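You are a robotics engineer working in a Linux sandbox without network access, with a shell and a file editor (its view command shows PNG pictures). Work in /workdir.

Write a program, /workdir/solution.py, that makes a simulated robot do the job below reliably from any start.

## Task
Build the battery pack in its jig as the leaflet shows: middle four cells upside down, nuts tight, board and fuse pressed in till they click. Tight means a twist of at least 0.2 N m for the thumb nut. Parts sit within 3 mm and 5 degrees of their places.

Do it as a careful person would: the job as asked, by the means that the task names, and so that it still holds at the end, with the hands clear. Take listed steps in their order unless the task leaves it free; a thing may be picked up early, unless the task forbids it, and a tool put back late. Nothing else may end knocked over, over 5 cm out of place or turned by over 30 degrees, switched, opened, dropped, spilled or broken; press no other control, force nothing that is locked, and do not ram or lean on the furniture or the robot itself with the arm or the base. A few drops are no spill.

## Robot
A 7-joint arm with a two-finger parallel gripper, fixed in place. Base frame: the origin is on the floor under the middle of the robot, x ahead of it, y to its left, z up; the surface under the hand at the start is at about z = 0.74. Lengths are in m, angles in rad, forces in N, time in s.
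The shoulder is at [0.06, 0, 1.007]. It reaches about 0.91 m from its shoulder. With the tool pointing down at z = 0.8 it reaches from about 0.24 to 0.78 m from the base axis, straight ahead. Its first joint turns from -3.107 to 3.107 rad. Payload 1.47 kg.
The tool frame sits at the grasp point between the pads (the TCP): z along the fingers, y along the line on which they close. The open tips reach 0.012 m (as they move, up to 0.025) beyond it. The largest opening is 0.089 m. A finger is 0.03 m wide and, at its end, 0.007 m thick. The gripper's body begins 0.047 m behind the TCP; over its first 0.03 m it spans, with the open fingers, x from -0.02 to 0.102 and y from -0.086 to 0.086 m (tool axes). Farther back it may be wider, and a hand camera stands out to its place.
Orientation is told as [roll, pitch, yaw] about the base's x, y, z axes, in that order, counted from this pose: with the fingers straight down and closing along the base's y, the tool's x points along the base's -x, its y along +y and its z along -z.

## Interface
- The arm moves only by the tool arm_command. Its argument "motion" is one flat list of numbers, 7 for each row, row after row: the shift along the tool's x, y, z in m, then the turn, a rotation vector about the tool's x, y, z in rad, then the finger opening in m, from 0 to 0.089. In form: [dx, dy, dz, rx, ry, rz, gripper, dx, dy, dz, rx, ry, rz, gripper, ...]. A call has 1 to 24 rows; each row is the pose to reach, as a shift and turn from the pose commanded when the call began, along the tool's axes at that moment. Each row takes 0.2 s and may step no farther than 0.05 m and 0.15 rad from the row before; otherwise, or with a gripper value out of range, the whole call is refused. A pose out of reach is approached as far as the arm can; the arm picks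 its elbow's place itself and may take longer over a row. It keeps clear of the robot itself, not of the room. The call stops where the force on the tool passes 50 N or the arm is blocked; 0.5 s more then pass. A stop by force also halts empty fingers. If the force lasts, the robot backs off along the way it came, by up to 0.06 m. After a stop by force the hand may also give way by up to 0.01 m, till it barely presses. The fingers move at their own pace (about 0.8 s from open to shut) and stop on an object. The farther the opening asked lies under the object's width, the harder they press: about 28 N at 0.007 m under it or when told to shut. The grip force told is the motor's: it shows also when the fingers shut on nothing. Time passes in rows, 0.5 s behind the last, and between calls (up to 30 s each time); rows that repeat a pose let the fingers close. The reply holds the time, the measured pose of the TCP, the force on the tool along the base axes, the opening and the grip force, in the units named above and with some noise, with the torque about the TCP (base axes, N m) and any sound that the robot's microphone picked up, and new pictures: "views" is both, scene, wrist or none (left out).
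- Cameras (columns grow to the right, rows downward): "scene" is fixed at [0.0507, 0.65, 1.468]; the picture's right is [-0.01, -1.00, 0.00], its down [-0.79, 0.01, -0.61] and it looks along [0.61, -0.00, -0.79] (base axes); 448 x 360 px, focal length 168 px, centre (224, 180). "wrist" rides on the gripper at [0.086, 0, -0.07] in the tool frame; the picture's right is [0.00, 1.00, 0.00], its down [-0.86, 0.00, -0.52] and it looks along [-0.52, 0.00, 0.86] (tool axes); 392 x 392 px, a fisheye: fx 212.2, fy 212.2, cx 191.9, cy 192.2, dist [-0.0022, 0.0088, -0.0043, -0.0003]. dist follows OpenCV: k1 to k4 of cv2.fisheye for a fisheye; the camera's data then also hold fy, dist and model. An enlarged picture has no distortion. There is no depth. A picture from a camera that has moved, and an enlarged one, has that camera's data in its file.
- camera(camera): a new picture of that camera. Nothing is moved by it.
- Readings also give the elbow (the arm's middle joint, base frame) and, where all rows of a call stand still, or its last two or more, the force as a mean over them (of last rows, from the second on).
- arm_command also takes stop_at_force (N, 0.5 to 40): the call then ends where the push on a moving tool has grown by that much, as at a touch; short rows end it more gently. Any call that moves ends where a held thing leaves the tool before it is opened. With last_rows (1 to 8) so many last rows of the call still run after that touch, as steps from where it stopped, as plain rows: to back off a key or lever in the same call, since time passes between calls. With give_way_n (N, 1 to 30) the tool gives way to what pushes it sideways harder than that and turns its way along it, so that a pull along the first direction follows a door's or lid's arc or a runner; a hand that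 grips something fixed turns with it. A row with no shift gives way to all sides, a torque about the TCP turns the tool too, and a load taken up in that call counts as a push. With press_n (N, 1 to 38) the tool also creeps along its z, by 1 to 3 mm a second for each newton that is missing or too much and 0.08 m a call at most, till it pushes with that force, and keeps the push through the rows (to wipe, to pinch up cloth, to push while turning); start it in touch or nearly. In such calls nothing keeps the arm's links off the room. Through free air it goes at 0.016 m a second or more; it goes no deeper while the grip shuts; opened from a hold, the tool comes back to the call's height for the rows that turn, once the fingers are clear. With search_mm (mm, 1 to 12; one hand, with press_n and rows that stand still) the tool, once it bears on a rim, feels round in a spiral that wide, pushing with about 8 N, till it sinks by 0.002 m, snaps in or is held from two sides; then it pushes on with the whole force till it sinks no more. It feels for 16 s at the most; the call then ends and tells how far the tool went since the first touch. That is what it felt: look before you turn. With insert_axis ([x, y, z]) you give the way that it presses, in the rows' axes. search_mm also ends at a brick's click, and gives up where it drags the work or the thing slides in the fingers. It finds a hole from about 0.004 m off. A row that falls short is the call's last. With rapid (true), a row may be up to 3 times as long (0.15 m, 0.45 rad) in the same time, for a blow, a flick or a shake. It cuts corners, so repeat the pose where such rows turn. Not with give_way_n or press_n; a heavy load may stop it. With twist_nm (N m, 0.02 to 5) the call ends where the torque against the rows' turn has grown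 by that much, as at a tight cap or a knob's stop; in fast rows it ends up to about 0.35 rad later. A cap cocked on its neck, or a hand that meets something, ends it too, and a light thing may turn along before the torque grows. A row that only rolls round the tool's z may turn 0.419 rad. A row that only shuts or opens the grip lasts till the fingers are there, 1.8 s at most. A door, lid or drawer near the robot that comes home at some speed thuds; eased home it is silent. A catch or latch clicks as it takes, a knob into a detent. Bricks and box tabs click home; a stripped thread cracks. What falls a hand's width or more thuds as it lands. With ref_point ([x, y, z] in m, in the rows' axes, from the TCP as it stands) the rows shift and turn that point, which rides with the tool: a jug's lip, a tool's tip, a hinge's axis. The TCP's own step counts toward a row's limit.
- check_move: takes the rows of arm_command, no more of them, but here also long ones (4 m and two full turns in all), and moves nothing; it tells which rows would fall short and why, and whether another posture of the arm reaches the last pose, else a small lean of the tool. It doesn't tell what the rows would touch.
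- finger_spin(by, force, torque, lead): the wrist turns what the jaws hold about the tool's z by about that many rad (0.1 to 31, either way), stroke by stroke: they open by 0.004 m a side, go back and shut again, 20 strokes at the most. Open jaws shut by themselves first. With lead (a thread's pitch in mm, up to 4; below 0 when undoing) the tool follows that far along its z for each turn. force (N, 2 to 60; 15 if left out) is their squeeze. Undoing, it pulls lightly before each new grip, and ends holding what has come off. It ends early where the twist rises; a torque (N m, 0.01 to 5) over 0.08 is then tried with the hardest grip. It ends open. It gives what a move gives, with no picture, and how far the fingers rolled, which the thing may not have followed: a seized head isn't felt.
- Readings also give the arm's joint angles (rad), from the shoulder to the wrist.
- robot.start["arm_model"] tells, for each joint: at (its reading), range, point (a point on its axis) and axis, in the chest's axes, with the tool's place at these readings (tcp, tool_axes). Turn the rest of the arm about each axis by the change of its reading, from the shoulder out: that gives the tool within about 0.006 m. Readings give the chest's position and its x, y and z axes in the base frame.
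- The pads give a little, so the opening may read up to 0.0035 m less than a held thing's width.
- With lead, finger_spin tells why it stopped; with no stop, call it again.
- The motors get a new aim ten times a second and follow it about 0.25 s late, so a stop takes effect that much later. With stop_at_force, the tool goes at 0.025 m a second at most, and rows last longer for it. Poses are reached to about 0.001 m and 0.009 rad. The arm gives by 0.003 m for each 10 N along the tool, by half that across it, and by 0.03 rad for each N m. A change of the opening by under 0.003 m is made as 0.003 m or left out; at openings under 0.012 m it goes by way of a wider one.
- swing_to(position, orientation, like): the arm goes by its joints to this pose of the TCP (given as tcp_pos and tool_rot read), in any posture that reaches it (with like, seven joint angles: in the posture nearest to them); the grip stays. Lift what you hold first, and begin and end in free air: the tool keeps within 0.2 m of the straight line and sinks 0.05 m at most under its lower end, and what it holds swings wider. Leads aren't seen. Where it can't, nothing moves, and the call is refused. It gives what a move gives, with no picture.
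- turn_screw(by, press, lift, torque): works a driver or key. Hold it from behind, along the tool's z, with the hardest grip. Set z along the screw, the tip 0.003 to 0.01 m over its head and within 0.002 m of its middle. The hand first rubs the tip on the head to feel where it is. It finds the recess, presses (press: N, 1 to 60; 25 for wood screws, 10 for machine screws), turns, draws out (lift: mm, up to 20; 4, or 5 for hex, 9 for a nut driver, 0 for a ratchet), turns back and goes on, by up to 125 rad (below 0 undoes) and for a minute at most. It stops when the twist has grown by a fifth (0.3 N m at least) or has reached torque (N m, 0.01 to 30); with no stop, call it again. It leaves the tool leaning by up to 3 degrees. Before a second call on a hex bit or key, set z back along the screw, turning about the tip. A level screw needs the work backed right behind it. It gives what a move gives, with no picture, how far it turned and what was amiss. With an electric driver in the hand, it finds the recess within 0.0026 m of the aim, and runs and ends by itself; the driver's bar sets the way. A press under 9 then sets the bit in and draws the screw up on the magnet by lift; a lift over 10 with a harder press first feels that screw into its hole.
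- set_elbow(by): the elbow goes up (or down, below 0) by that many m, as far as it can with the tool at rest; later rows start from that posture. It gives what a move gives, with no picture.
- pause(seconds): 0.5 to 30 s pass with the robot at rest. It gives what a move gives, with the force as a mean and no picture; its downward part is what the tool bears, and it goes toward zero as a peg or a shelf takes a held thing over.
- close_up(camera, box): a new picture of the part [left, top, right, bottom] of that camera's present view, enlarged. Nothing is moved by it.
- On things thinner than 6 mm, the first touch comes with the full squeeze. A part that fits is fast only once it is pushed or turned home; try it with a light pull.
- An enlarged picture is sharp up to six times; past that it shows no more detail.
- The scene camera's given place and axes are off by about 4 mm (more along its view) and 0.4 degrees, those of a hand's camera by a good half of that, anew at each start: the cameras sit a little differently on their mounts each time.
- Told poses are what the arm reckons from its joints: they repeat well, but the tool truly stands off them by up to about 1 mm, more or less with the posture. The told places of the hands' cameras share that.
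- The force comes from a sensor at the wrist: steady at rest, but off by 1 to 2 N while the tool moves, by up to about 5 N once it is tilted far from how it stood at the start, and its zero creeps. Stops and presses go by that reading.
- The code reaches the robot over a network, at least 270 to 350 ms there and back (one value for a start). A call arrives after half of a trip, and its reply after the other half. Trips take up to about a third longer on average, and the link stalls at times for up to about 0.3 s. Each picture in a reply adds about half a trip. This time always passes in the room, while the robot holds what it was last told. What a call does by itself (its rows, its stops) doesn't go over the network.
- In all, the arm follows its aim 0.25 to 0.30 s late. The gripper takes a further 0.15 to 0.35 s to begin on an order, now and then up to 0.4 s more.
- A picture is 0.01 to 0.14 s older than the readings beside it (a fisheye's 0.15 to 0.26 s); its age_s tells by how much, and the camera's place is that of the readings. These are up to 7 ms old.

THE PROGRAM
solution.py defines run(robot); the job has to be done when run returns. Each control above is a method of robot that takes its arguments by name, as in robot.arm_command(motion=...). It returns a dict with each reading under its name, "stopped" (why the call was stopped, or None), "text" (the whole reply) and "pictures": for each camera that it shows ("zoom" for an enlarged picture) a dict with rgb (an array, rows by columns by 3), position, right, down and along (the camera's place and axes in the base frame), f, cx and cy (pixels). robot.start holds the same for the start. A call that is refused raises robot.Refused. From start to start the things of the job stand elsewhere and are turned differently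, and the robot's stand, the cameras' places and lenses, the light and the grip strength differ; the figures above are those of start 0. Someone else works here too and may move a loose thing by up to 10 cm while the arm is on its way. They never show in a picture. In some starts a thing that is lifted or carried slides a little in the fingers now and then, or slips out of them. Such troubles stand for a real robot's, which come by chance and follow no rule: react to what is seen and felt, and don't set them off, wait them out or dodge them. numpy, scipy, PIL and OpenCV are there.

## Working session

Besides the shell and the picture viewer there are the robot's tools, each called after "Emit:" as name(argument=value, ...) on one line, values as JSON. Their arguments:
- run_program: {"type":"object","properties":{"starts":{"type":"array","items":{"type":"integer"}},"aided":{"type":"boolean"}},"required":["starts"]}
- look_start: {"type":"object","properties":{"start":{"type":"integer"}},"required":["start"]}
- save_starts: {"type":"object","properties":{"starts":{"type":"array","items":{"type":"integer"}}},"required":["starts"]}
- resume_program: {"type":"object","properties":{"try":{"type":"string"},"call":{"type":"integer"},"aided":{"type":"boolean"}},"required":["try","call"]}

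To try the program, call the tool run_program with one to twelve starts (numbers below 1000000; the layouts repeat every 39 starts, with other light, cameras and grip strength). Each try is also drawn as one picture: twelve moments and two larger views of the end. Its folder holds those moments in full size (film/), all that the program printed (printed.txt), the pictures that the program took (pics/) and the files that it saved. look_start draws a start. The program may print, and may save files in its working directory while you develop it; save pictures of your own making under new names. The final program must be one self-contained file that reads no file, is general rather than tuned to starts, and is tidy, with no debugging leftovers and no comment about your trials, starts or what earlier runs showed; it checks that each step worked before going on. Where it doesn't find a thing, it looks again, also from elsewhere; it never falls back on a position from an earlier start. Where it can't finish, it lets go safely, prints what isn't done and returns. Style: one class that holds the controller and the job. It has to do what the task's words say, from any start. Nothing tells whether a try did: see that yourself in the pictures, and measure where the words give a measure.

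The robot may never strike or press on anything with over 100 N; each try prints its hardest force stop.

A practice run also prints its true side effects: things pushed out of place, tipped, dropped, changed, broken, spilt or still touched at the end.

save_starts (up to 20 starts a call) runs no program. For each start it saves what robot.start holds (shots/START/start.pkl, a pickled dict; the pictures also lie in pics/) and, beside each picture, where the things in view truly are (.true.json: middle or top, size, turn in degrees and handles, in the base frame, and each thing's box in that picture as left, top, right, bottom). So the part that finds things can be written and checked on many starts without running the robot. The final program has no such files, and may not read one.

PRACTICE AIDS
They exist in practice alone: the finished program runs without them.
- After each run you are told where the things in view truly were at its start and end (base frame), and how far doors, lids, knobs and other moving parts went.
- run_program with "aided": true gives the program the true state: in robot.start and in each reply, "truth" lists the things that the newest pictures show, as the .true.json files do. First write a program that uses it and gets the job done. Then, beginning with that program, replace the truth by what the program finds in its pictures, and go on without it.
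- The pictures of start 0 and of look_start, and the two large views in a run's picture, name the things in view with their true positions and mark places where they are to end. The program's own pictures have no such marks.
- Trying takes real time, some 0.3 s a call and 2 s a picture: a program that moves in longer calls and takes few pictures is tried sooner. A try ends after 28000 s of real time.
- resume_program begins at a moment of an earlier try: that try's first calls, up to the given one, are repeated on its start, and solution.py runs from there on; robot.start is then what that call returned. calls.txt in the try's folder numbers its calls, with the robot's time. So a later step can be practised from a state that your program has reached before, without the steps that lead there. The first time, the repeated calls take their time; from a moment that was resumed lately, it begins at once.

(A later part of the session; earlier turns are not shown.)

```bash
cd /workdir && cat src/6_job.py | head -520
```

```text
    # ------------------------------------------------------------ handling

    def find(self, *parts):
        """The loose things of these kinds, the surest first; looks round if none is beyond doubt."""
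        for search in range(3):
            known = [thing for part in parts for thing in sorted(self.loose(part), key=lambda thing: -thing.score)]
            known.sort(key=lambda thing: thing.doubts)
            if known and known[0].doubts <= search + 1:
                return [thing for thing in known if thing.doubts == known[0].doubts]
            if search < 2:
                self.grip(OPEN)
                self.survey(wide=search > 0)
        self.lost = SimpleNamespace(part=parts[0], pose=self.jig.pose, doubts=0)
        raise RuntimeError(f"no {parts[0].name} is to be seen")

    def confirm(self, thing):
        """Makes sure from where the hand is that a thing lies where the map has it, and measures it."""
        self.look()
        if not any(other is thing for other in self.things):
            self.lost = thing
            raise RuntimeError(f"the {thing.part.name} isn't where it was")
        if not self.measure(thing):
            thing.doubts += 1
            self.lost = thing
            raise RuntimeError(f"the {thing.part.name} doesn't look like one from near by")

    def inspect(self, thing):
        """Goes to look at a thing from above."""
        self.opening = max(self.opening, 0.05)
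        self.travel(self.viewpoints(apply(thing.pose, thing.part.corners.mean(0)), 0.22)[0])
        self.confirm(thing)

    def take(self, thing, grasps):
        """Picks a thing up. Tells whether there was room for one of these grasps."""
        for looks in range(5):
            way = next(self.ways_to_take(thing, grasps), None)
            if way is None:
                return False
            tool = way[0] @ way[1].tool
            if looks and apart(self.aim, tool) < 0.015 and angle_between(self.aim, tool) < 0.3:
                self.seize(thing, *way)
                self.rise()
                return True
            self.opening = max(self.opening, 0.05)
            self.travel(raised(tool, HOVER))
            self.confirm(thing)
        raise RuntimeError(f"the {thing.part.name} doesn't stay put")

    def seize(self, thing, T, grasp, spare):
        """Comes down on a thing at the pose T from just over it, grips it and lifts it a little."""
        tool, self.opening = T @ grasp.tool, grasp.width + spare
        over = raised(tool, HOVER)
        self.follow(self.line(self.aim, over, 0.03) + self.line(over, raised(tool, 0.03), 0.008))
        stopped = self.feel(tool) > 0.002 and self.feel(tool, 3) > 0.002
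        if not stopped:
            self.grip(grasp.width - 0.012)
        if stopped or self.is_empty(grasp) or self.gap > grasp.width + 0.003:
            self.shunned.append(tool)
            if not thing.in_pack:
                self.lost, thing.doubts = thing, max(thing.doubts, 1)
            self.grip(grasp.width + spare)
            self.move(raised(self.aim, HOVER))
            raise RuntimeError(f"the fingers didn't {'get down to' if stopped else 'close on'} the {thing.part.name}")
        centred = grasp.tool @ twist(-untwist(inv(self.tool) @ tool) * [1, 0, 1, 0, 1, 0])
        self.held, self.grasp = thing, SimpleNamespace(tool=centred, width=grasp.width)
        thing.in_pack, thing.doubts = False, 0
        self.move(raised(self.aim, 0.025), 0.008)

    def retake(self, thing, way):
        """Picks up a thing that has just been measured."""
        self.travel(raised(way[0] @ way[1].tool, HOVER))
        self.seize(thing, *way)
        self.rise()

    def let_go(self, spare=0.01):
        """Opens the fingers a little and draws them up off the thing."""
        thing, self.held = self.held, None
        self.grip(self.grasp.width + spare)
        across = self.aim[:3, 1]
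        self.move(pose(*0.02 * ([0, 0, 1] - across * across[2])) @ self.aim, 0.01)
        return thing

    def set_down(self, part, then=()):
        """Sets the held thing on a free spot of the mat as this part.

        There a grasp of then is to fit it, or else a rough one, with which it can be moved on.
        """
        for _ in range(4):
            T = next(chain(self.places_for(part, then), self.places_for(part, part.rough)), None)
            if T is None:
                break
            self.travel(raised(T @ self.grasp.tool, HOVER))
            self.look()
            self.check_hold()
            tool = self.just_over(T)
            if self.has_room(tool, self.grasp.width, 0.01) and self.has_berth(self.held, T, 0.009):
                self.move(raised(tool, 0.028))
                if self.feel(raised(tool, -0.005), 3, 0.002) < 0.01:
                    thing = self.let_go()
                    thing.part, thing.pose = part, T
                    return thing
                self.move(raised(tool, HOVER))
            self.avoided.append(T[:2, 3])
        raise RuntimeError(f"there is no free spot for the {part.name}")

    def just_over(self, T):
        """The tool's pose that holds its load just over a pose on the mat, with the fingers clear of the mat."""
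        tool = T @ self.grasp.tool
        return raised(tool, 0.002 + max(0, TABLE - apply(tool, hand_skin(self.grasp.width)[0])[:, 2].min()))

    def has_berth(self, thing, T, margin):
        """Whether a thing at this pose on the mat keeps this far from the others."""
        points = apply(raised(T, margin + MM), thing.part.skin)
        return self.room(points, thing) > margin and all(away_from(fuse, points) > margin
                                                         for fuse in self.loose(TUMBLED) if fuse is not thing)

    def places_for(self, part, then):
        """Poses on the mat with room to leave the held thing and to take it with the first grasp of then.

        The best come first: those from which a round thing can't roll far, and those with room to spare.
        """
        spots, cost = self.free_spots(np.abs(apply(part.rest, part.corners)[:, :2]).max(0).min() + 0.004)
        yaws, ways, margins = turns(24), turns(36), (0.012, 0.002)
        chances = np.sin(ways[:, None] - yaws) ** (0 if upright(part.rest) else 6) + 0.08
        risk = self.roll_risk(spots, ways) @ (chances / chances.sum(0)) * (0.1 if part.symmetry else 1)
        turning = [angle_between(pose(yaw=yaw) @ part.rest @ self.grasp.tool, self.aim) for yaw in yaws]
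        cost = (cost[:, None] + risk + 0.003 * np.array(turning))[..., None] + [0, 0.06]
        for spot, yaw, margin in zip(*np.unravel_index(cost.argsort(None), cost.shape)):
            T, margin = pose(*spots[spot], TABLE, yaws[yaw]) @ part.rest, margins[margin]
            if self.is_mat(apply(T, part.skin)) and self.has_berth(self.held, T, 0.01 + margin):
                tools = [(T @ grasp.tool, grasp) for grasp in then[:1]] + [(self.just_over(T), self.grasp)]
                if all(self.has_room(tool, grasp.width, SPARE + margin) and self.reaches(tool) for tool, grasp in tools):
                    yield T

    def is_mat(self, points):
        return self.mat[self.on_map(points[:, :2])].mean() > 0.9

    def tips_on(self, thing):
        """Poses of the shut fingertips on top of a thing, unless it is round."""
        for share, (middle, half, _) in product((0, 0.8, -0.8) if thing.part.symmetry else (), thing.part.solids):
            place = apply(thing.pose, middle + share * half * np.eye(3)[half.argmax()])
            top = place + [0, 0, np.abs(thing.pose[2, :3]) @ half]
            for tilt, turn in product((0, 12, 25, 45), turns(4)):
                tool = fingertips_at(top, yaw_of(self.jig.pose) + turn, tilt)
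                if self.has_room(raised(tool, 0.002), 0, 0):
                    yield tool

    def ways_to_shove(self, thing):
        """Poses and openings of the fingers behind or on a thing, and shifts after which the hand can take it."""
        points, on_top = apply(thing.pose, thing.part.skin), list(self.tips_on(thing))
        foot = np.r_[points[:, :2].mean(0), max(points[:, 2].min(), TABLE)]
        out = foot[:2] - self.arm.points[0, :2]
        walls = [wall for wall in self.things if wall is not thing and away_from(wall, points) < 0.03] + [thing]
        headings = [yaw_of(wall.pose) + turn for wall in walls for turn in turns(4)]
        headings += [np.arctan2(out[1], out[0]) + turn for turn in sorted(wrap(turns(24)), key=abs)]
        for length, heading in product(() if thing.part is CELL else (0.03, 0.07, 0.13, 0.2), headings):
            back, side = pose(yaw=heading)[:3, :2].T
            shifts = [pose(*-back * way) for way in np.linspace(0, length, 7)]
            if not (all(self.has_berth(thing, shift @ thing.pose, -0.002) for shift in shifts[2:])
                    and self.is_mat(apply(shifts[-1], points))):
                continue
            behind = {tilt: ((points - foot) @ (back + [0, 0, 0.8 * np.tan(np.radians(tilt))])).max() + 0.005
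                      for tilt in (10, 30, 45, 55)}
            rakes = ((fingertips_at(foot + side * aside * MM + back * behind[tilt], heading, tilt), RAKE)
                     for aside, tilt in product((0, 4, -4, 8, -8, 12, -12), behind))
            way = next(((tool, opening) for tool, opening in chain(product(on_top, [0]), rakes)
                        if all(self.has_room(raised(shift @ tool, 0.002), opening, 0, thing) for shift in shifts)
                        and self.reaches(tool) and self.reaches(shifts[-1] @ tool)), None)
            if way and any(self.ways_to_take(thing, thing.part.grasps + thing.part.rough, shifts[-1])):
                yield *way, shifts[-1]

    def shove(self, thing):
        """Rakes or drags a thing over the mat with the fingertips, to where the hand can take it."""
        way = next(self.ways_to_shove(thing), None)
        if way is None:
            self.move_neighbour(thing)
            return
        tool, opening, shift = way
        self.grip(opening)
        self.travel(raised(tool, 0.025))
        if self.feel(raised(tool, -0.003), 3, 0.002) < 0.005:
            start = raised(self.aim, 0.002 if opening else -0.0025)
            self.follow([start, start])
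            self.follow(self.line(start, shift @ start, 0.004), stop_at_force=8 if opening else 12)
            thing.pose = pose(*(self.tool - start)[:2, 3] * (0.85 if opening else 1)) @ thing.pose
        else:
            self.shunned.append(tool)
        self.move(self.aim @ pose(z=-0.03), 0.01)
        self.inspect(thing)

    def move_neighbour(self, thing):
        """Puts a loose thing aside without which this one could be taken or shoved."""
        points = apply(thing.pose, thing.part.skin)
        for other in sorted(self.things, key=lambda other: away_from(other, points)):
            if (other is not thing and self.is_loose(other) and other.part not in (*FIXED, TUMBLED)
                    and away_from(other, points) < 0.05):
                self.forget(other)
                helps = any(chain(self.ways_to_take(thing, thing.part.rough), self.ways_to_shove(thing)))
                self.things.append(other)
                if helps and self.take(other, other.part.grasps + other.part.rough):
                    self.set_down(other.part, other.part.grasps)
                    return
        thing.doubts = max(thing.doubts, 1)
        raise RuntimeError(f"there is no room to take the {thing.part.name}")

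    def topple(self, fuse, face):
        """Tips a fuse that stands on the mat over its face. Tells whether the fingertips had room for that."""
        for side, turn in product((1, -1), turns(4)):
            way = side * face[:2] / norm(face[:2])
            tool = fingertips_at(np.r_[fuse.pose[:2, 3], TABLE + 0.009], np.arctan2(way[1], way[0]) + turn)
            start, end, beyond = (pose(*way * length) @ tool for length in (-0.026, 0.002, 0.025))
            if self.reaches(start) and all(self.has_room(raised(T, -0.006), 0, 0) for T in (start, tool, beyond)):
                self.grip(0)
                self.travel(raised(start, 0.03))
                self.feel(start, 3)
                self.follow(self.line(self.aim, end, 0.004), stop_at_force=4)
                return True
        return False

    def lay_flat(self, fuse):
        """Sees to a fuse that doesn't lie flat on the mat: topples it, or else carries it to a free spot."""
        axes = self.measure_tumbled(fuse)
        if axes is None:
            return
        if not (abs(axes[0, 2]) < 0.2 and fuse.pose[2, 3] < TABLE + 0.012 and self.topple(fuse, axes[0])):
            heights = np.arange(-4, np.abs(axes[:, 2]) @ FUSE_BODY / MM - 3)
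            grasps = (grasp for height, aside in product(heights, (0, 0.002, -0.002))
                      for axis, width in zip(axes, (5, 19)) if abs(axis[2]) < 0.65
                      for grasp in top_grasps(width, height, (0, 4, -4), leans=TILTS + FAR[:1], deep=4,
                                              frame=pose(yaw=np.arctan2(-axis[0], axis[1])) @ pose(y=aside)))
            way = next(self.ways_to_take(fuse, grasps), None)
            if way is None:
                raise RuntimeError("there is no room to take the fuse")
            self.retake(fuse, way)
            self.set_down(TUMBLED)
        self.forget(fuse)
        self.opening = 0.05
        self.move(raised(self.aim, HOVER))
        self.look()

    def put_aside(self, thing, then=()):
        """Moves a thing, with any grasp, to a free spot where a grasp of then fits it."""
        for tries in range(4):
            if self.take(thing, thing.part.rough + thing.part.grasps):
                return self.set_down(thing.part, then)
            (self.shove if tries else self.inspect)(thing)
        raise RuntimeError(f"there is no room to take the {thing.part.name}")

    def retrieve(self, lost):
        """Looks for a thing that has slipped or looks odd. Where it has fallen onto others, it is set on the mat."""
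        part = {CELL.name: LYING_CELL, NUT.name: NUT, TUMBLED.name: FUSE}.get(lost.part.name, lost.part)
        for place in [lost.pose] + [big.pose for big in self.things if big.part in (JIG, TRAY, REST)]:
            thing = self.find_perched(part, place[:3, 3])
            if thing:
                grasps = sorted(thing.part.rough + thing.part.grasps,
                                key=lambda grasp: round(8 * (thing.pose @ grasp.tool)[2, 2]))
                way = next(self.ways_to_take(thing, grasps), None)
                if way:
                    self.retake(thing, way)
                    self.set_down(thing.part)
            if thing or lost.doubts or not self.is_missing(part):
                return

    def rider_on(self, carrier):
        """A loose thing that lies on this one, if there is any."""
        middle, half, _ = carrier.part.solids[0]
        for thing in sorted(self.things, key=lambda thing: thing.doubts):
            aside = np.abs(apply(inv(carrier.pose), thing.pose[:3, 3]) - middle) - half
            if (self.is_loose(thing) and thing.part not in (*FIXED, carrier.part) and thing.doubts < 2
                    and thing.pose[2, 3] > carrier.pose[2, 3] + 0.003 and aside[:2].max() < 0.005):
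                return thing
        return None

    def tip_out(self, holder, rider):
        """Carries the upper holder level to a free spot, tips a thing out of it there and sets it down elsewhere."""
        self.pick_up(holder, TO_TIP[int(apply(inv(holder.pose), rider.pose[:3, 3])[0] < 0)])
        self.things = [thing for thing in self.things if thing is holder or apart(thing.pose, rider.pose) > 0.02]
        spots, cost = self.free_spots(0.06)
        spots = spots[np.argsort(cost + 0.1 * norm(spots - self.aim[:2, 3], axis=1))]
        for spot, turn in product(spots, sorted(wrap(turns(12)), key=abs)):
            heading = heading_of(self.aim) + turn
            tipping = [tool_pose(*spot, TABLE + 0.14, heading, tilt) for tilt in range(50, -71, -8)]
            way = self.line(self.aim, raised(tipping[0], 0.02), 0.015) + tipping
            if self.is_smooth(tipping[::-1]) and self.is_smooth(way) and self.is_clear(way, 0.008):
                self.follow(way + tipping[::-1])
                with self.kept_free(pose(*spot, TABLE, heading)):
                    self.set_down(UPPER, UPPER.grasps)
                return

    def unload(self, carrier):
        """Clears a part of what lies on it."""
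        for _ in range(5):
            self.inspect(carrier)
            rider = self.rider_on(carrier)
            if rider is None:
                return
            try:
                (self.lay_flat if rider.part in (FUSE, TUMBLED) else self.put_aside)(rider)
            except RuntimeError:
                if carrier.part is UPPER and self.rider_on(carrier) is rider:
                    self.tip_out(carrier, rider)
                raise

    def pick_up(self, thing, grasps):
        """Takes a thing with one of these grasps; where none fits, it first moves it to a free spot."""
        if not self.take(thing, grasps):
            self.put_aside(thing, grasps)
            if not self.take(thing, grasps):
                raise RuntimeError(f"there is no room to take the {thing.part.name}")

    def fetch(self, thing, grasps):
        if thing.part in CARRIERS:
            self.unload(thing)
        self.pick_up(thing, grasps)

    # ------------------------------------------------------------ putting parts into the pack

    def placed(self, part, near=None):
        """The thing of this kind that is in the pack (near a pose), if there is one."""
        return next((thing for thing in self.things if thing.part is part and thing.in_pack
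                     and (near is None or apart(thing.pose, near) < 0.01)), None)

    def seat(self, x, y, z, base=None):
        """A pose over the jig (mm), in line with a part that is in the pack, if one is given."""
        T = self.placed(base).pose if base else self.jig.pose
        return pose(*T[:2, 3], self.jig.pose[2, 3], yaw_of(T)) @ pose(x * MM, y * MM, z * MM)

    def way_in(self, target, most=0.02):
        """The pose of the held part in the pack, and how far over it, under most, the fingers have to let go."""
        ways = []
        for T in self.equals(self.held.part, target):
            tool = T @ self.grasp.tool
            if self.reaches(tool):
                drop = next((drop for drop in np.arange(0, most, MM)
                             if self.has_room(raised(tool, drop), self.grasp.width, 0.006)), None)
                if drop is not None:
                    ways.append((drop + 0.001 * abs(posture(self.arm, tool)[6]), len(ways), T, drop))
        if not ways:
            raise RuntimeError(f"there is no way to put the {self.held.part.name} in")
        return min(ways)[2:]

    def bears(self, way, force):
        """Presses with this force at most, and takes the load off. Tells whether the tool sank by less than way."""
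        level = self.tool[2, 3] - way
        self.push(force, way + MM)
        borne = self.tool[2, 3] > level
        self.push(0)
        return borne

    def hold_over(self, target, height):
        """Brings the held part to this height over a pose, as it is seen to sit in the fingers."""
        for looks in range(3):
            hover = raised(target @ self.grasp.tool, height)
            if looks and norm(hover[:3, 3] - self.aim[:3, 3]) < 0.003 and angle_between(hover, self.aim) < 0.03:
                break
            self.travel(hover)
            if not self.check_hold():
                raise RuntimeError(f"the {self.held.part.name} doesn't sit in the fingers as it should")

    def insert(self, target, depth, within=0.00035):
        """Lowers the held part to a pose, where it could be stopped at depth over it by a rim.

        Where it is stopped, it is tried a little to each side. Gives the pose that the part is to have.
        """
        name, (target, drop) = self.held.part.name, self.way_in(target)
        self.hold_over(target, depth + 0.008)
        goal, slack = raised(target @ self.grasp.tool, drop), min(0.003, max(depth / 2, 0.002))
        self.settle(raised(goal, depth + 0.006 - drop), within)
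        goal = raised(self.aim, goal[2, 3] - self.aim[2, 3])
        for x, y in PROBES:
            tried = pose(*self.jig.pose[:3, :3] @ [x * MM, y * MM, 0]) @ goal
            if x or y:
                over = raised(tried, self.tool[2, 3] - goal[2, 3] + 0.005)
                self.follow([raised(self.aim, 0.005), over])
            short = self.feel(tried, 5, 0.003 if depth > 0.01 else 0.0015)
            print('   insert', name, 'drop', drop, 'probe', x, y, 'short', round(short, 4))  #DBG
            if short < slack or not self.bears(short - slack, 8):
                return target
        self.move(raised(goal, depth + 0.01), 0.008)
        raise RuntimeError(f"the {name} doesn't go in")

    def plug(self, seat):
        """Pushes the held fuse into its socket, lined up with it by sight. Gives its pose there.

        As the small grip may slip before the fuse clicks, it is pushed only till the springs hold it.
        """
        seat = self.way_in(seat, 0.004)[0]
        self.hold_over(seat, 0.0145)
        for aside in (0, 0.8, -0.8):
            seen = self.find_socket(seat) @ pose(aside * MM)
            goal = seen @ self.grasp.tool
            self.settle(raised(goal, 0.0095), 0.0003)
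            print('   plug', aside, 'settled', (apply(inv(seen), self.held.pose[:3, 3]) / MM).round(2))  #DBG
            height = 0.003 + self.feel(raised(self.aim, -0.0065), 3, 0.0015)
            for force in range(12, 31, 3):
                self.push(force, height - 0.002, goal)
                height = self.tool[2, 3] - goal[2, 3]
                print('   plug', force, (apply(inv(seen), self.held.pose[:3, 3]) / MM).round(2), ((self.force - self.idle) @ seen[:3, :3]).round(1), self.clicked)  #DBG
                if self.clicked or not 0.002 < height < 0.006:
                    break
            self.push(6)
            print('   plug eased', (apply(inv(seen), self.held.pose[:3, 3]) / MM).round(2), ((self.force - self.idle) @ seen[:3, :3]).round(1), self.clicked)  #DBG
            if self.clicked:
                return seat
            if height < 0.006 and self.check_hold() and self.held.pose[2, 3] < seen[2, 3] + 0.004:
                return raised(seat, 0.003)
            self.follow([raised(self.aim, 0.005)])
            self.move(raised(goal, 0.0145))
            if height < 0.006:
                raise RuntimeError("the fuse has slid in the fingers")
        raise RuntimeError("the fuse doesn't go in")

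    def leave(self, target):
        """Lets go of a part in the pack. Tells whether it then sits at its place."""
        thing = self.let_go(0.006)
        thing.pose, thing.in_pack, self.opening = target, True, max(self.opening, 0.05)
        self.move(raised(self.aim, 0.04))
        return self.sits(thing, target)

    def put_in(self, target, depth, within=0.00035):
        """Puts the held part at its place; where it comes to lie askew, it takes it and tries again."""
        thing = self.held
        for _ in range(3):
            seat = self.insert(target, depth, within)
            if self.leave(seat) or self.sits_as_seen_from_above(thing, seat):
                return
            if thing.score < SEEN:
                self.forget(thing)
                self.lost = thing
                break
            way = next(self.ways_to_take(thing, [self.grasp] + thing.part.grasps), None)
            if way is None:
                break
            self.retake(thing, way)
        raise RuntimeError(f"the {thing.part.name} doesn't sit at its place")

    def press_home(self):
        """Pushes harder and harder till a click is heard; then takes the load off."""
        start = self.tool
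        for force in (12, 23, 34, 45):
            self.push(force, over=start)
            print('   push', force, self.tool[:3, 3], self.force, self.clicked)  #DBG
            if self.clicked:
                break
        self.push(0)

    def press_on(self, part, seat):
        """Presses a part home with the fingertips. Tells whether they met it where it should be."""
        top = max((middle + [0, 0, half[2]] for middle, half, _ in part.solids), key=lambda point: point[2])
        tools = [fingertips_at(apply(seat, top), yaw_of(seat) + turn) for turn in turns(4)]
        tool = next((tool for tool in tools if self.reaches(tool)), tools[0])
        self.grip(0)
        self.travel(raised(tool, 0.02))
        met = 0.002 < self.feel(raised(tool, -0.004), 3, 0.002) < 0.012
        print('   fingertips', round((self.tool - tool)[2, 3], 4))  #DBG
        if met:
            self.press_home()
        self.move(raised(self.aim, 0.03))
        self.grip(0.05)
        self.move(raised(self.aim, 0.03))
        return met

    def click_home(self, thing, seat):
        """Makes sure that a part in the pack has clicked and sits; if not, it is pressed home."""
        seat = min(self.equals(thing.part, seat), key=lambda T: angle_between(T, thing.pose))
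        left = thing.pose
        if self.clicked and self.is_seated(thing, seat):
            return
        if thing.score < SEEN:
            self.sits_as_seen_from_above(thing, left)
        if thing.score < SEEN or not self.press_on(thing.part, seat):
            self.forget(thing)
            self.lost = thing
            raise RuntimeError(f"the {thing.part.name} hasn't stayed in its place")
        if not (self.clicked and self.is_seated(thing, seat)):
            raise RuntimeError(f"the {thing.part.name} hasn't clicked home")

    # ------------------------------------------------------------ the steps

    def get_ready(self):
        self.find_jig()
        self.calibrate()
        self.survey()
        if self.is_missing(LYING_CELL):
            self.survey(wide=True)
        self.build([("making room", self.clear_round_jig)])

    def clear_round_jig(self):
        """Moves a strip away from the jig where the pack, once it has grown, would be in the hand's way."""
        for thing in self.loose(LONG_STRIP) + self.loose(SHORT_STRIP):
            with self.kept_free(self.jig.pose):
                cramped = not any(self.ways_to_take(thing, thing.part.grasps))
            if cramped and not thing.doubts and self.take(thing, thing.part.grasps + thing.part.rough):
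                with self.kept_free(self.jig.pose):
                    self.set_down(thing.part, thing.part.grasps)

    def next_cell(self, grasps):
        """A cell to go on with: one that lies, else one that doesn't stand in the tray's holes, else any."""
        cells = sorted(self.find(CELL, LYING_CELL), key=lambda cell: (
            cell.part is CELL, abs(cell.pose[2, 3] - TABLE - 0.004) < 0.002, apart(cell.pose, self.jig.pose)))
        handy = (cell for cell in cells if cell.part is cells[0].part
                 and any(self.ways_to_take(cell, grasps if cell.part is CELL else cell.part.rough)))
        return next(handy, cells[0])

    def set_cell(self, x, y):
        """Sets a cell in. One that goes upside down is first laid down and then taken by its other end."""
        turned = abs(x) < 25
        cell = self.next_cell(TO_LAY if turned else CELL.grasps)
        if cell.part is CELL and turned:
            self.fetch(cell, TO_LAY + PLUS_END)
            self.set_down(LYING_CELL, MINUS_END)
        if cell.part is LYING_CELL:
            self.fetch(cell, MINUS_END if turned else PLUS_END)
        else:
            self.fetch(cell, CELL.grasps)
        self.put_in(self.seat(x, y, 6) @ (UPSIDE_DOWN if turned else np.eye(4)), 0.07, 0.001)

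    def set_part(self, part, x, z, depth, base=None):
        self.fetch(self.find(part)[0], part.grasps)
```

```bash
cd /workdir && sed -n 520,680p src/6_job.py
```

```text
        self.fetch(self.find(part)[0], part.grasps)
        self.put_in(self.seat(x, 0, z, base), depth)

    def upright_nut(self):
        """A nut that stands on its hub; one that doesn't is turned over, by a quarter at a time."""
        nut = self.find(NUT)[0]
        for _ in range(5):
            self.inspect(nut)
            if nut.part is NUT:
                return nut
            turned = NUT if nut.part is NUT_ON_EDGE else NUT_ON_EDGE
            self.fetch(nut, nut.part.grasps)
            self.set_down(turned, turned.grasps)
        raise RuntimeError("a nut doesn't come to stand on its hub")

    def set_nut(self, x):
        """Starts a nut on its stud, if there is none yet, and runs it down till it is tight."""
        seat = self.seat(x, 0, 83)
        nut = self.placed(NUT, seat)
        if nut:
            way = next(self.ways_to_take(nut, NUT.grasps), None)
            if way is None:
                raise RuntimeError("there is no room for the fingers round a nut")
            self.opening = way[1].width + way[2]
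            self.travel(raised(way[0] @ way[1].tool, 0.02))
            self.feel(way[0] @ way[1].tool)
        else:
            self.fetch(self.upright_nut(), NUT.grasps)
            self.insert(raised(seat, 0.0065), 0.0035)
            if self.tool[2, 2] > -np.cos(0.04):
                raise RuntimeError("the nut has tilted in the fingers")
            self.follow([self.aim @ pose(yaw=0.3 * k) for k in range(1, 8)], press_n=5, twist_nm=0.15)
            nut, self.held = self.held, None
            nut.in_pack = True
        tight = self.tighten(nut, seat)
        self.opening = 0.05
        self.move(raised(self.aim, HOVER), 0.015)
        if not (tight and self.sits(nut, seat)):
            raise RuntimeError("a nut isn't tight on the lid")

    def tighten(self, nut, seat):
        """Turns the nut between the fingers till it is tight. Tells whether it came tight."""
        axis, home = self.tool[:2, 3], (seat @ NUT.grasps[0].tool)[2, 3]
        for _ in range(6):
            reply = self.call("finger_spin", by=31, lead=1.0, torque=TIGHT)
            self.aim, self.opening = self.tool, self.gap
            nut.pose = raised(seat, max(0, self.tool[2, 3] - home))
            if self.gap < 0.028:
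                self.forget(nut)
                break
            slipped_at = re.search(r"about ([\d.]+) N m", reply["stopped"] or "")
            if "rose to the torque" in (reply["stopped"] or "") or (slipped_at and float(slipped_at[1]) > 0.75 * TIGHT):
                return True
            if self.tool[2, 3] < home - 0.002:
                break
            self.settle(tool_pose(*axis, self.tool[2, 3], heading_of(self.tool)), 0.0006)
        return False

    def set_board(self):
        """Presses the board in. It clicks only in line with the lid; if it hasn't, it is put in anew."""
        lid, board = self.placed(LID), self.placed(BOARD)
        if not board:
            self.fetch(self.find(BOARD)[0], BOARD.grasps)
        elif not self.clicked:
            self.sits_as_seen_from_above(lid, lid.pose)
            self.take(board, BOARD.grasps)
        seat = self.seat(12.5, 0, 83.3, LID)
        if self.held:
            self.clicked = False
            seat = raised(self.insert(raised(seat, 0.004), 0.009), -0.004)
            self.press_home()
            self.leave(seat)
        self.click_home(self.placed(BOARD), seat)

    def flat_fuse(self):
        """The fuse, once it lies flat on the mat."""
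        for _ in range(6):
            fuse = self.find(FUSE, TUMBLED)[0]
            if fuse.part is FUSE and not fuse.doubts and fuse.pose[2, 3] < TABLE + 0.006:
                return fuse
            self.lay_flat(fuse)
        raise RuntimeError("the fuse doesn't come to lie flat")

    def set_fuse(self):
        seat = self.seat(16, 0, 91.6, BOARD)
        if not self.placed(FUSE):
            self.fetch(self.flat_fuse(), FUSE.grasps)
            self.clicked = False
            self.leave(self.plug(seat))
        self.click_home(self.placed(FUSE), seat)

    def steps(self):
        return [("finding the jig and the parts", self.get_ready),
                *[(f"cell {k + 1}", self.set_cell, x, y) for k, (x, y) in enumerate(POCKETS)],
                ("upper cell holder", self.set_part, UPPER, 0, 64, 0.030),
                ("long strip", self.set_part, LONG_STRIP, -25.4, 76, 0.003, UPPER),
                ("short strip", self.set_part, SHORT_STRIP, 50.4, 76, 0.003, UPPER),
                ("lid", self.set_part, LID, 0, 78, 0.019),
                ("first nut", self.set_nut, STUDS[0]),
                ("second nut", self.set_nut, STUDS[1]),
                ("tightening the first nut again", self.set_nut, STUDS[0]),
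                ("circuit board", self.set_board),
                ("fuse", self.set_fuse)]

    def recover(self):
        """Frees the hand after a step went wrong, and looks at what is there."""
        if not self.held and self.opening < self.gap - 0.002:
            self.grip(self.gap + 0.008)
        self.rise()
        if self.held:
            self.check_hold()
            self.set_down(self.held.part)
            self.rise()
        self.grip(OPEN)
        self.look()
        lost, self.lost = self.lost, None
        if lost or (self.jig and self.is_missing(LYING_CELL)):
            self.retrieve(lost or SimpleNamespace(part=CELL, pose=self.jig.pose, doubts=0))

    def give_up(self):
        """Lets go safely: on a free spot, or else on whatever lies below."""
        with suppress(RuntimeError):
            self.recover()
        with suppress(RuntimeError):
            if self.held:
                self.feel(raised(self.aim, TABLE - self.body(self.aim)[:, 2].min()), 3)
                self.let_go()

    def build(self, steps):
        """Does the steps in their order. Gives the names of those that aren't done."""
        for done, (name, step, *arguments) in enumerate(steps):
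            for attempt in range(ATTEMPTS):
                if attempt % 4 == 0:
                    self.shunned.clear()
                try:
                    if attempt:
                        self.recover()
                    step(*arguments)
                    break
                except (RuntimeError, ValueError) as trouble:
                    print(f"{name}: {trouble}")
            else:
                self.give_up()
                return [name for name, *_ in steps[done:]]
        return []

    def work(self):
        undone = self.build(self.steps())
        with suppress(RuntimeError):
            self.rise()
            self.move(raised(self.aim, HOVER))
        print("Not done: " + ", ".join(undone) if undone else "The pack is built.")


def run(robot):
    PackBuilder(robot).work()
```

```bash
cd /workdir && cat src/4_arm.py
```

```text
# ---------------------------------------------------------------- the job

CRUISE = TABLE + 0.135
HOVER = 0.06
ATTEMPTS = 7
SPARE = 0.013
RAKE = 0.012
MAP_STEP, MAP_REACH = 0.004, 1.1
FIXED = (LEAFLET, JIG, TRAY, REST)
CARRIERS = (LID, UPPER, BOARD)
SINGLE = (*CARRIERS, LONG_STRIP, SHORT_STRIP)
ON_SURFACE = [0.01, 0.01, 0.0002, 0.002, 0.002, 0.2]
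ANYHOW = [0.005, 0.005, 0.005, 0.1, 0.1, 0.2]
LEANING = [0.003, 0.003, 0.0004, 0.04, 0.04, 0.01]
IN_PLACE = [0.001, 0.001, 0.0004, 0.005, 0.005, 0.01]
GIVE = np.array([0.00015, 0.00015, 0.0003])
PROBES = [(0, 0), (1.4, 0), (-1.4, 0), (0, 1.4), (0, -1.4), (2.8, 0), (-2.8, 0), (2, 2), (-2, -2), (2, -2), (-2, 2)]
TIGHT = 0.35
SEEN = 0.45


class PackBuilder:
    """Drives the arm, keeps a map of the things on the table and builds the pack.

    A step that doesn't work out raises RuntimeError and is then tried again.
    """

    def __init__(self, robot):
        self.robot, self.arm = robot, arm_of(robot.start)
        self.things, self.shunned, self.avoided = [], [], []
        self.jig = self.held = self.grasp = self.lost = None
        self.clicked, self.idle, self.bias = False, np.zeros(3), np.zeros(3)
        self.mat = np.zeros((round(2 * MAP_REACH / MAP_STEP),) * 2, bool)
        self.note(robot.start)
        self.aim, self.opening = self.tool, OPEN
        self.lens = robot.start["pictures"]["wrist"]
        self.mount, self.mount_error = inv(self.tool) @ camera_pose(self.lens), np.eye(4)

    # ------------------------------------------------------------ moving

    def note(self, reply):
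        self.tool = pose(*reply["tcp_pos"] + self.bias)
        self.tool[:3, :3] = Rotation.from_euler("xyz", reply["tool_rot"]).as_matrix() @ FINGERS_DOWN
        self.joints, self.gap = np.array(reply["joint angles"]), reply["finger_gap"]
        self.force = np.array(reply["contact_force"])
        self.clicked |= any(sound in str(reply.get("heard")) for sound in ("snap", "click"))
        if self.held:
            self.held.pose = self.tool @ inv(self.grasp.tool)
        return reply

    def rebias(self, bias):
        """Sets by how much the tool stands off its readings. That differs with the arm's posture."""
        shift, self.bias = pose(*bias - self.bias), bias
        self.tool, self.aim = shift @ self.tool, shift @ self.aim
        if self.held:
            self.held.pose = self.tool @ inv(self.grasp.tool)

    def call(self, control, **arguments):
        """Runs one of the robot's controls that move, and notes its readings."""
        try:
            return self.note(getattr(self.robot, control)(**arguments))
        except self.robot.Refused as refusal:
            raise RuntimeError(f"{control} was refused: {refusal}") from None

    def follow(self, way, **options):
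        """Goes through these poses, a row for each. Gives the reply; "stopped" tells of a stop."""
        for first in range(0, len(way), 24):
            rows = [[*untwist(inv(self.aim) @ T), self.opening] for T in way[first:first + 24]]
            reply = self.call("arm_command", motion=np.ravel(rows).tolist(), **options)
            self.aim = way[first + len(rows) - 1]
            if reply["stopped"] or norm(self.aim[:3, 3] - self.tool[:3, 3]) > 0.002:
                self.aim = self.tool
            if reply["stopped"]:
                break
        if self.held and (self.is_empty(self.grasp) or "left the tool" in (reply["stopped"] or "")):
            self.forget(self.held)
            self.lost, self.held = self.held, None
            raise RuntimeError(f"the {self.lost.part.name} slipped out of the fingers")
        return reply

    def is_empty(self, grasp):
        """Whether the fingers have closed farther than they can with this grasp."""
        return self.gap < max(grasp.width - 0.0045, grasp.width / 4)

    def line(self, start, goal, pace):
        step = untwist(inv(start) @ goal)
        count = int(np.ceil(max(norm(step[:3]) / pace, norm(step[3:]) / 0.12, 0.5)))
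        return [start @ twist(step * k / count) for k in range(1, count + 1)]

    def move(self, goal, pace=0.03):
        """Goes straight to a pose through free air."""
        for _ in range(2):
            stopped = self.follow(self.line(self.aim, goal, pace))["stopped"]
            if stopped or norm(goal[:3, 3] - self.tool[:3, 3]) < 0.002:
                break
        if stopped or norm(goal[:3, 3] - self.tool[:3, 3]) > 0.005:
            self.shunned.append(goal)
            raise RuntimeError(f"the arm didn't get where it should: {stopped}")

    def feel(self, goal, force=6, pace=0.003):
        """Goes straight down to a pose, or till it touches something. Gives how far it stayed short."""
        self.idle = self.force
        self.follow(self.line(self.aim, goal, pace), stop_at_force=force)
        return self.tool[2, 3] - goal[2, 3]

    def way_to(self, goal):
        """The level way that the load's origin, or else the tool, has left to go to this pose of the tool."""
        return apply(goal - self.tool, inv(self.grasp.tool)[:3, 3] if self.held else np.zeros(3))[:2]

    def push(self, force, way=0.01, over=None):
        """Presses down with this force, or till the tool has sunk by way.

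        The tool gives way to the sides; only a little, if it is to stay over a pose. A load that is
        far too great is taken off straight back along the arm's strain.
        """
        floor = self.tool[2, 3] - way
        for _ in range(16):
            excess = self.force - self.idle - [0, 0, force]
            if (abs(excess[2]) < 2.5 and (over is not None or norm(excess[:2]) < 4.5)) or self.tool[2, 3] < floor:
                break
            step = self.tool[:3, :3] @ (GIVE * (excess @ self.tool[:3, :3]))
            if over is not None:
                step[:2] = 0.4 * step[:2] + 0.7 * self.way_to(over)
            step[2] = np.clip(step[2], -0.003, 0.008)
            if excess[2] > 8:
                strain = (self.tool - self.aim)[:3, 3]
                step = max(step, strain * excess[2] / (force + excess[2]), key=lambda step: step[2])
            aim = pose(*step) @ self.aim
            if not self.follow(self.line(self.aim, aim, 0.015))["stopped"]:
                self.aim = aim

    def settle(self, goal, within=0.00035):
        """Comes down to a pose anew till it is met closely, as the arm leaves out very small steps."""
        aim, self.idle = goal, self.force
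        for attempt in range(8):
            error = self.way_to(goal)
            there = abs(goal[2, 3] - self.tool[2, 3]) < MM and angle_between(goal, self.tool) < 0.007
            if there and norm(error) < within * (1 + attempt / 8):
                return
            aim = pose(*error * (0, 0.8, 0.4)[min(attempt, 2)]) @ aim
            aside = pose(0.002, -0.002, 0.006) @ aim @ pose(yaw=0.02 * (-1) ** attempt)
            self.follow([aside, aside, raised(aim, 0.005), raised(aim, 0.003), raised(aim, 0.0015), aim])
            if self.force[2] > self.idle[2] + 5:
                self.aim = aim
                self.move(raised(aim, 0.01))
                raise RuntimeError("the hand met something where there should be room")

    def grip(self, opening):
        self.opening = float(np.clip(opening, 0, OPEN))
        self.follow([self.aim])

    def aloft(self, tool):
        """A pose over this one at which the hand and its load clear all but the leaflet, as far as it is in reach."""
        lift = max(0.0, CRUISE - self.body(tool)[:, 2].min())
        inward = self.arm.points[0, :2] - tool[:2, 3]
        for share, way in product((1, 0.6, 0.3), (0, 0.01, -0.01, 0.02, -0.02, 0.04, -0.04, 0.07, -0.07)):
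            over = pose(*inward / norm(inward) * way * share, lift * share) @ tool
            if posture(self.arm, over) is not None:
                return over
        return tool

    def swing(self, goal, splits=3):
        """Goes to a pose by the joints, by way of further poses if need be. Tells whether it found a way."""
        joints = posture(self.arm, goal)
        if joints is None:
            return False
        way = [forward(self.arm, angles)[0] for angles in np.linspace(self.joints, joints, 17)]
        if self.is_clear(way[1:-1], 0.015):
            angles = Rotation.from_matrix(goal[:3, :3] @ FINGERS_DOWN).as_euler("xyz")
            try:
                reply = self.call("swing_to", position=goal[:3, 3].tolist(), orientation=angles.tolist(),
                                  like=joints.tolist())
            except RuntimeError:
                pass
            else:
                self.rebias(np.zeros(3))
                self.aim = self.tool if reply["stopped"] else goal
                if reply["stopped"]:
                    self.follow([self.aim])
                    raise RuntimeError(f"a swing was stopped: {reply['stopped']}")
                return True
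        middle, shoulder = way[8].copy(), self.arm.points[0, :2]
        out = (way[0][:2, 3] + goal[:2, 3]) / 2 - shoulder
        middle[:2, 3] = shoulder + out * np.clip(norm(out), 0.42, 0.52) / norm(out)
        middle[2, 3] = max(way[0][2, 3], goal[2, 3]) + 0.02
        return splits > 0 and self.swing(self.aloft(middle), splits - 1) and self.swing(goal, splits - 1)

    def travel(self, goal):
        """Goes to a pose: straight where it is near and the way is clear, else up, across and down."""
        near = apart(self.aim, goal) < 0.12 and angle_between(self.aim, goal) < 0.3
        if not (near and self.is_clear(self.line(self.aim, goal, 0.01), 0.006)):
            self.rise()
            if not (self.swing(self.aloft(goal)) or self.draw_back() and self.swing(self.aloft(goal))):
                self.shunned.append(goal)
                raise RuntimeError("there is no clear way to a pose")
        if norm(untwist(inv(self.aim) @ goal)) > 1e-4:
            self.move(goal)

    def draw_back(self):
        """Draws the hand straight back towards the robot, out of a tight place. Tells whether there was a way."""
        inward = self.arm.points[0, :2] - self.aim[:2, 3]
        least = min(0.01, self.room(self.body(self.aim)) - MM)
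        for length, turn in product((0.15, 0.07), (0, 0.5, -0.5, 1, -1)):
            goal = pose(*apply(pose(yaw=turn), [*inward / norm(inward) * length, 0.02])) @ self.aim
            if posture(self.arm, goal) is not None and self.is_clear(self.line(self.aim, goal, 0.01), least):
                self.move(goal)
                return True
        return False

    def rise(self):
        over = self.aloft(self.aim)
        if over[2, 3] > self.aim[2, 3] + 0.005:
            self.move(over)

    # ------------------------------------------------------------ room for the hand

    def body(self, tool):
        """Points on the hand and on what it holds, with the tool at this pose."""
        points = list(hand_skin(round(self.gap, 3)))
        if self.held:
            points.append(apply(inv(self.grasp.tool), self.held.part.skin))
        return apply(tool, np.vstack(points))

    def room(self, points, own=None):
        """The least distance, up to 3 cm, of these points from the table and the things on the map."""
        least = min(0.03, points[:, 2].min() - TABLE)
        for thing in self.things:
            if thing is not own and thing is not self.held and thing.part is not TUMBLED:
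                ends = apply(thing.pose, thing.part.corners)
                near = points[((points > ends.min(0) - least) & (points < ends.max(0) + least)).all(1)]
                if len(near):
                    near = apply(inv(thing.pose), near)
                    least = min(least, *[distance_to(solid, near).min() for solid in thing.part.solids])
        return least

    def is_clear(self, way, margin):
        return all(self.room(self.body(tool)) > margin for tool in way)

    def has_room(self, tool, width, spare, own=None):
        """Whether the hand, gripping this width and opened by spare, keeps clear of everything."""
        for gap in (width + spare, width):
            fingers, rest = (apply(tool, points) for points in hand_skin(round(gap, 3)))
            if self.room(fingers + [0, 0, 0.0015], own) < 0.002 or self.room(rest, own) < 0.007:
                return False
        return True

    def reaches(self, tool):
        """Whether the arm gets to this pose and to the one from which it comes down to it."""
        if any(apart(tool, bad) < 0.02 and angle_between(tool, bad) < 0.1 for bad in self.shunned):
            return False
        low = posture(self.arm, tool)
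        high = None if low is None else posture(self.arm, raised(tool, HOVER))
        return high is not None and np.abs(high - low).max() < 0.8

    def is_smooth(self, way):
        """Whether the arm goes through these poses without a jump in its posture."""
        postures = list(takewhile(lambda joints: joints is not None, (posture(self.arm, tool) for tool in way)))
        return len(postures) == len(way) and np.abs(np.diff(postures, axis=0)).max() < 0.35

    @contextmanager
    def kept_free(self, T):
        """Keeps as much room free at this pose as the finished pack takes."""
        pack = self.add(PACK, T)
        try:
            yield
        finally:
            self.forget(pack)

    def equals(self, part, T):
        """The poses that a part's symmetry makes the same as T."""
        return [T @ pose(yaw=yaw) for yaw in turns((part.symmetry or 24) if upright(T) else 1)]

    def ways_to_take(self, thing, grasps, shift=np.eye(4)):
        """The poses of a (shifted) thing, grasps and openings with which the hand can take it, best first."""
        for grasp in grasps:
            poses = [T for T in self.equals(thing.part, shift @ thing.pose) if self.reaches(T @ grasp.tool)]
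            poses.sort(key=lambda T: angle_between(T @ grasp.tool, self.aim))
            for spare, T in product((SPARE + 0.005, SPARE, SPARE - 0.006), poses):
                if self.has_room(T @ grasp.tool, grasp.width, spare, thing):
                    yield T, grasp, min(spare, SPARE)

    def on_map(self, places):
        return tuple(np.moveaxis(np.clip((places + MAP_REACH) / MAP_STEP, 0, len(self.mat) - 1).astype(int), -1, 0))

    def footprints(self):
        """The things that aren't in the hand, each with its outline on the map."""
        for thing in self.things:
            if thing is not self.held:
                corners = (apply(thing.pose, thing.part.corners)[:, 1::-1] + MAP_REACH) / MAP_STEP
                yield thing, cv2.convexHull(corners.astype(np.int32))

    def free_spots(self, size):
        """Places on the mat with this much room around them, and for each how cramped and remote it is."""
        free = self.mat.astype(np.uint8)
        for _, hull in self.footprints():
            cv2.fillConvexPoly(free, hull, 0)
        for spot in self.avoided:
            cv2.circle(free, [int(v) for v in (spot[::-1] + MAP_REACH) / MAP_STEP], 3, 0, -1)
        room = cv2.distanceTransform(free, cv2.DIST_L2, 5)[::4, ::4] * MAP_STEP
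        spots, room = np.argwhere(room > size) * 4 * MAP_STEP - MAP_REACH, room[room > size]
        radius = norm(spots - self.arm.points[0, :2], axis=1)
        cost = 0.05 * norm(spots - self.jig.pose[:2, 3], axis=1) - np.minimum(room, 0.08)
        easy = (radius > 0.31) & (radius < 0.7)
        return spots[easy], (cost + 0.5 * np.maximum(radius - 0.6, 0))[easy]

    def roll_risk(self, spots, ways):
        """For each spot and way, how likely a thing that rolls from there is to leave the table or the arm's reach."""
        mat = cv2.morphologyEx(self.mat.astype(np.uint8), cv2.MORPH_CLOSE, np.ones((5, 5)))
        onward = np.where(mat, 0.98, 1.0)
        for thing, hull in sorted(self.footprints(), key=lambda entry: entry[0].part in FIXED + CARRIERS):
            share = 0 if thing.part in FIXED + CARRIERS else 0.93
            cv2.polylines(cv2.fillConvexPoly(onward, hull, share), [hull], True, share, 5)
        steps = np.c_[np.cos(ways), np.sin(ways)][:, None] * np.arange(0, 0.6, 0.006)[:, None]
        points = spots[:, None, None] + steps
        onward = onward[self.on_map(points)]
        off = (onward == 1) | (norm(points - self.arm.points[0, :2], axis=-1) > 0.8)
        return (np.cumprod(onward, -1) * off).max(-1)
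```

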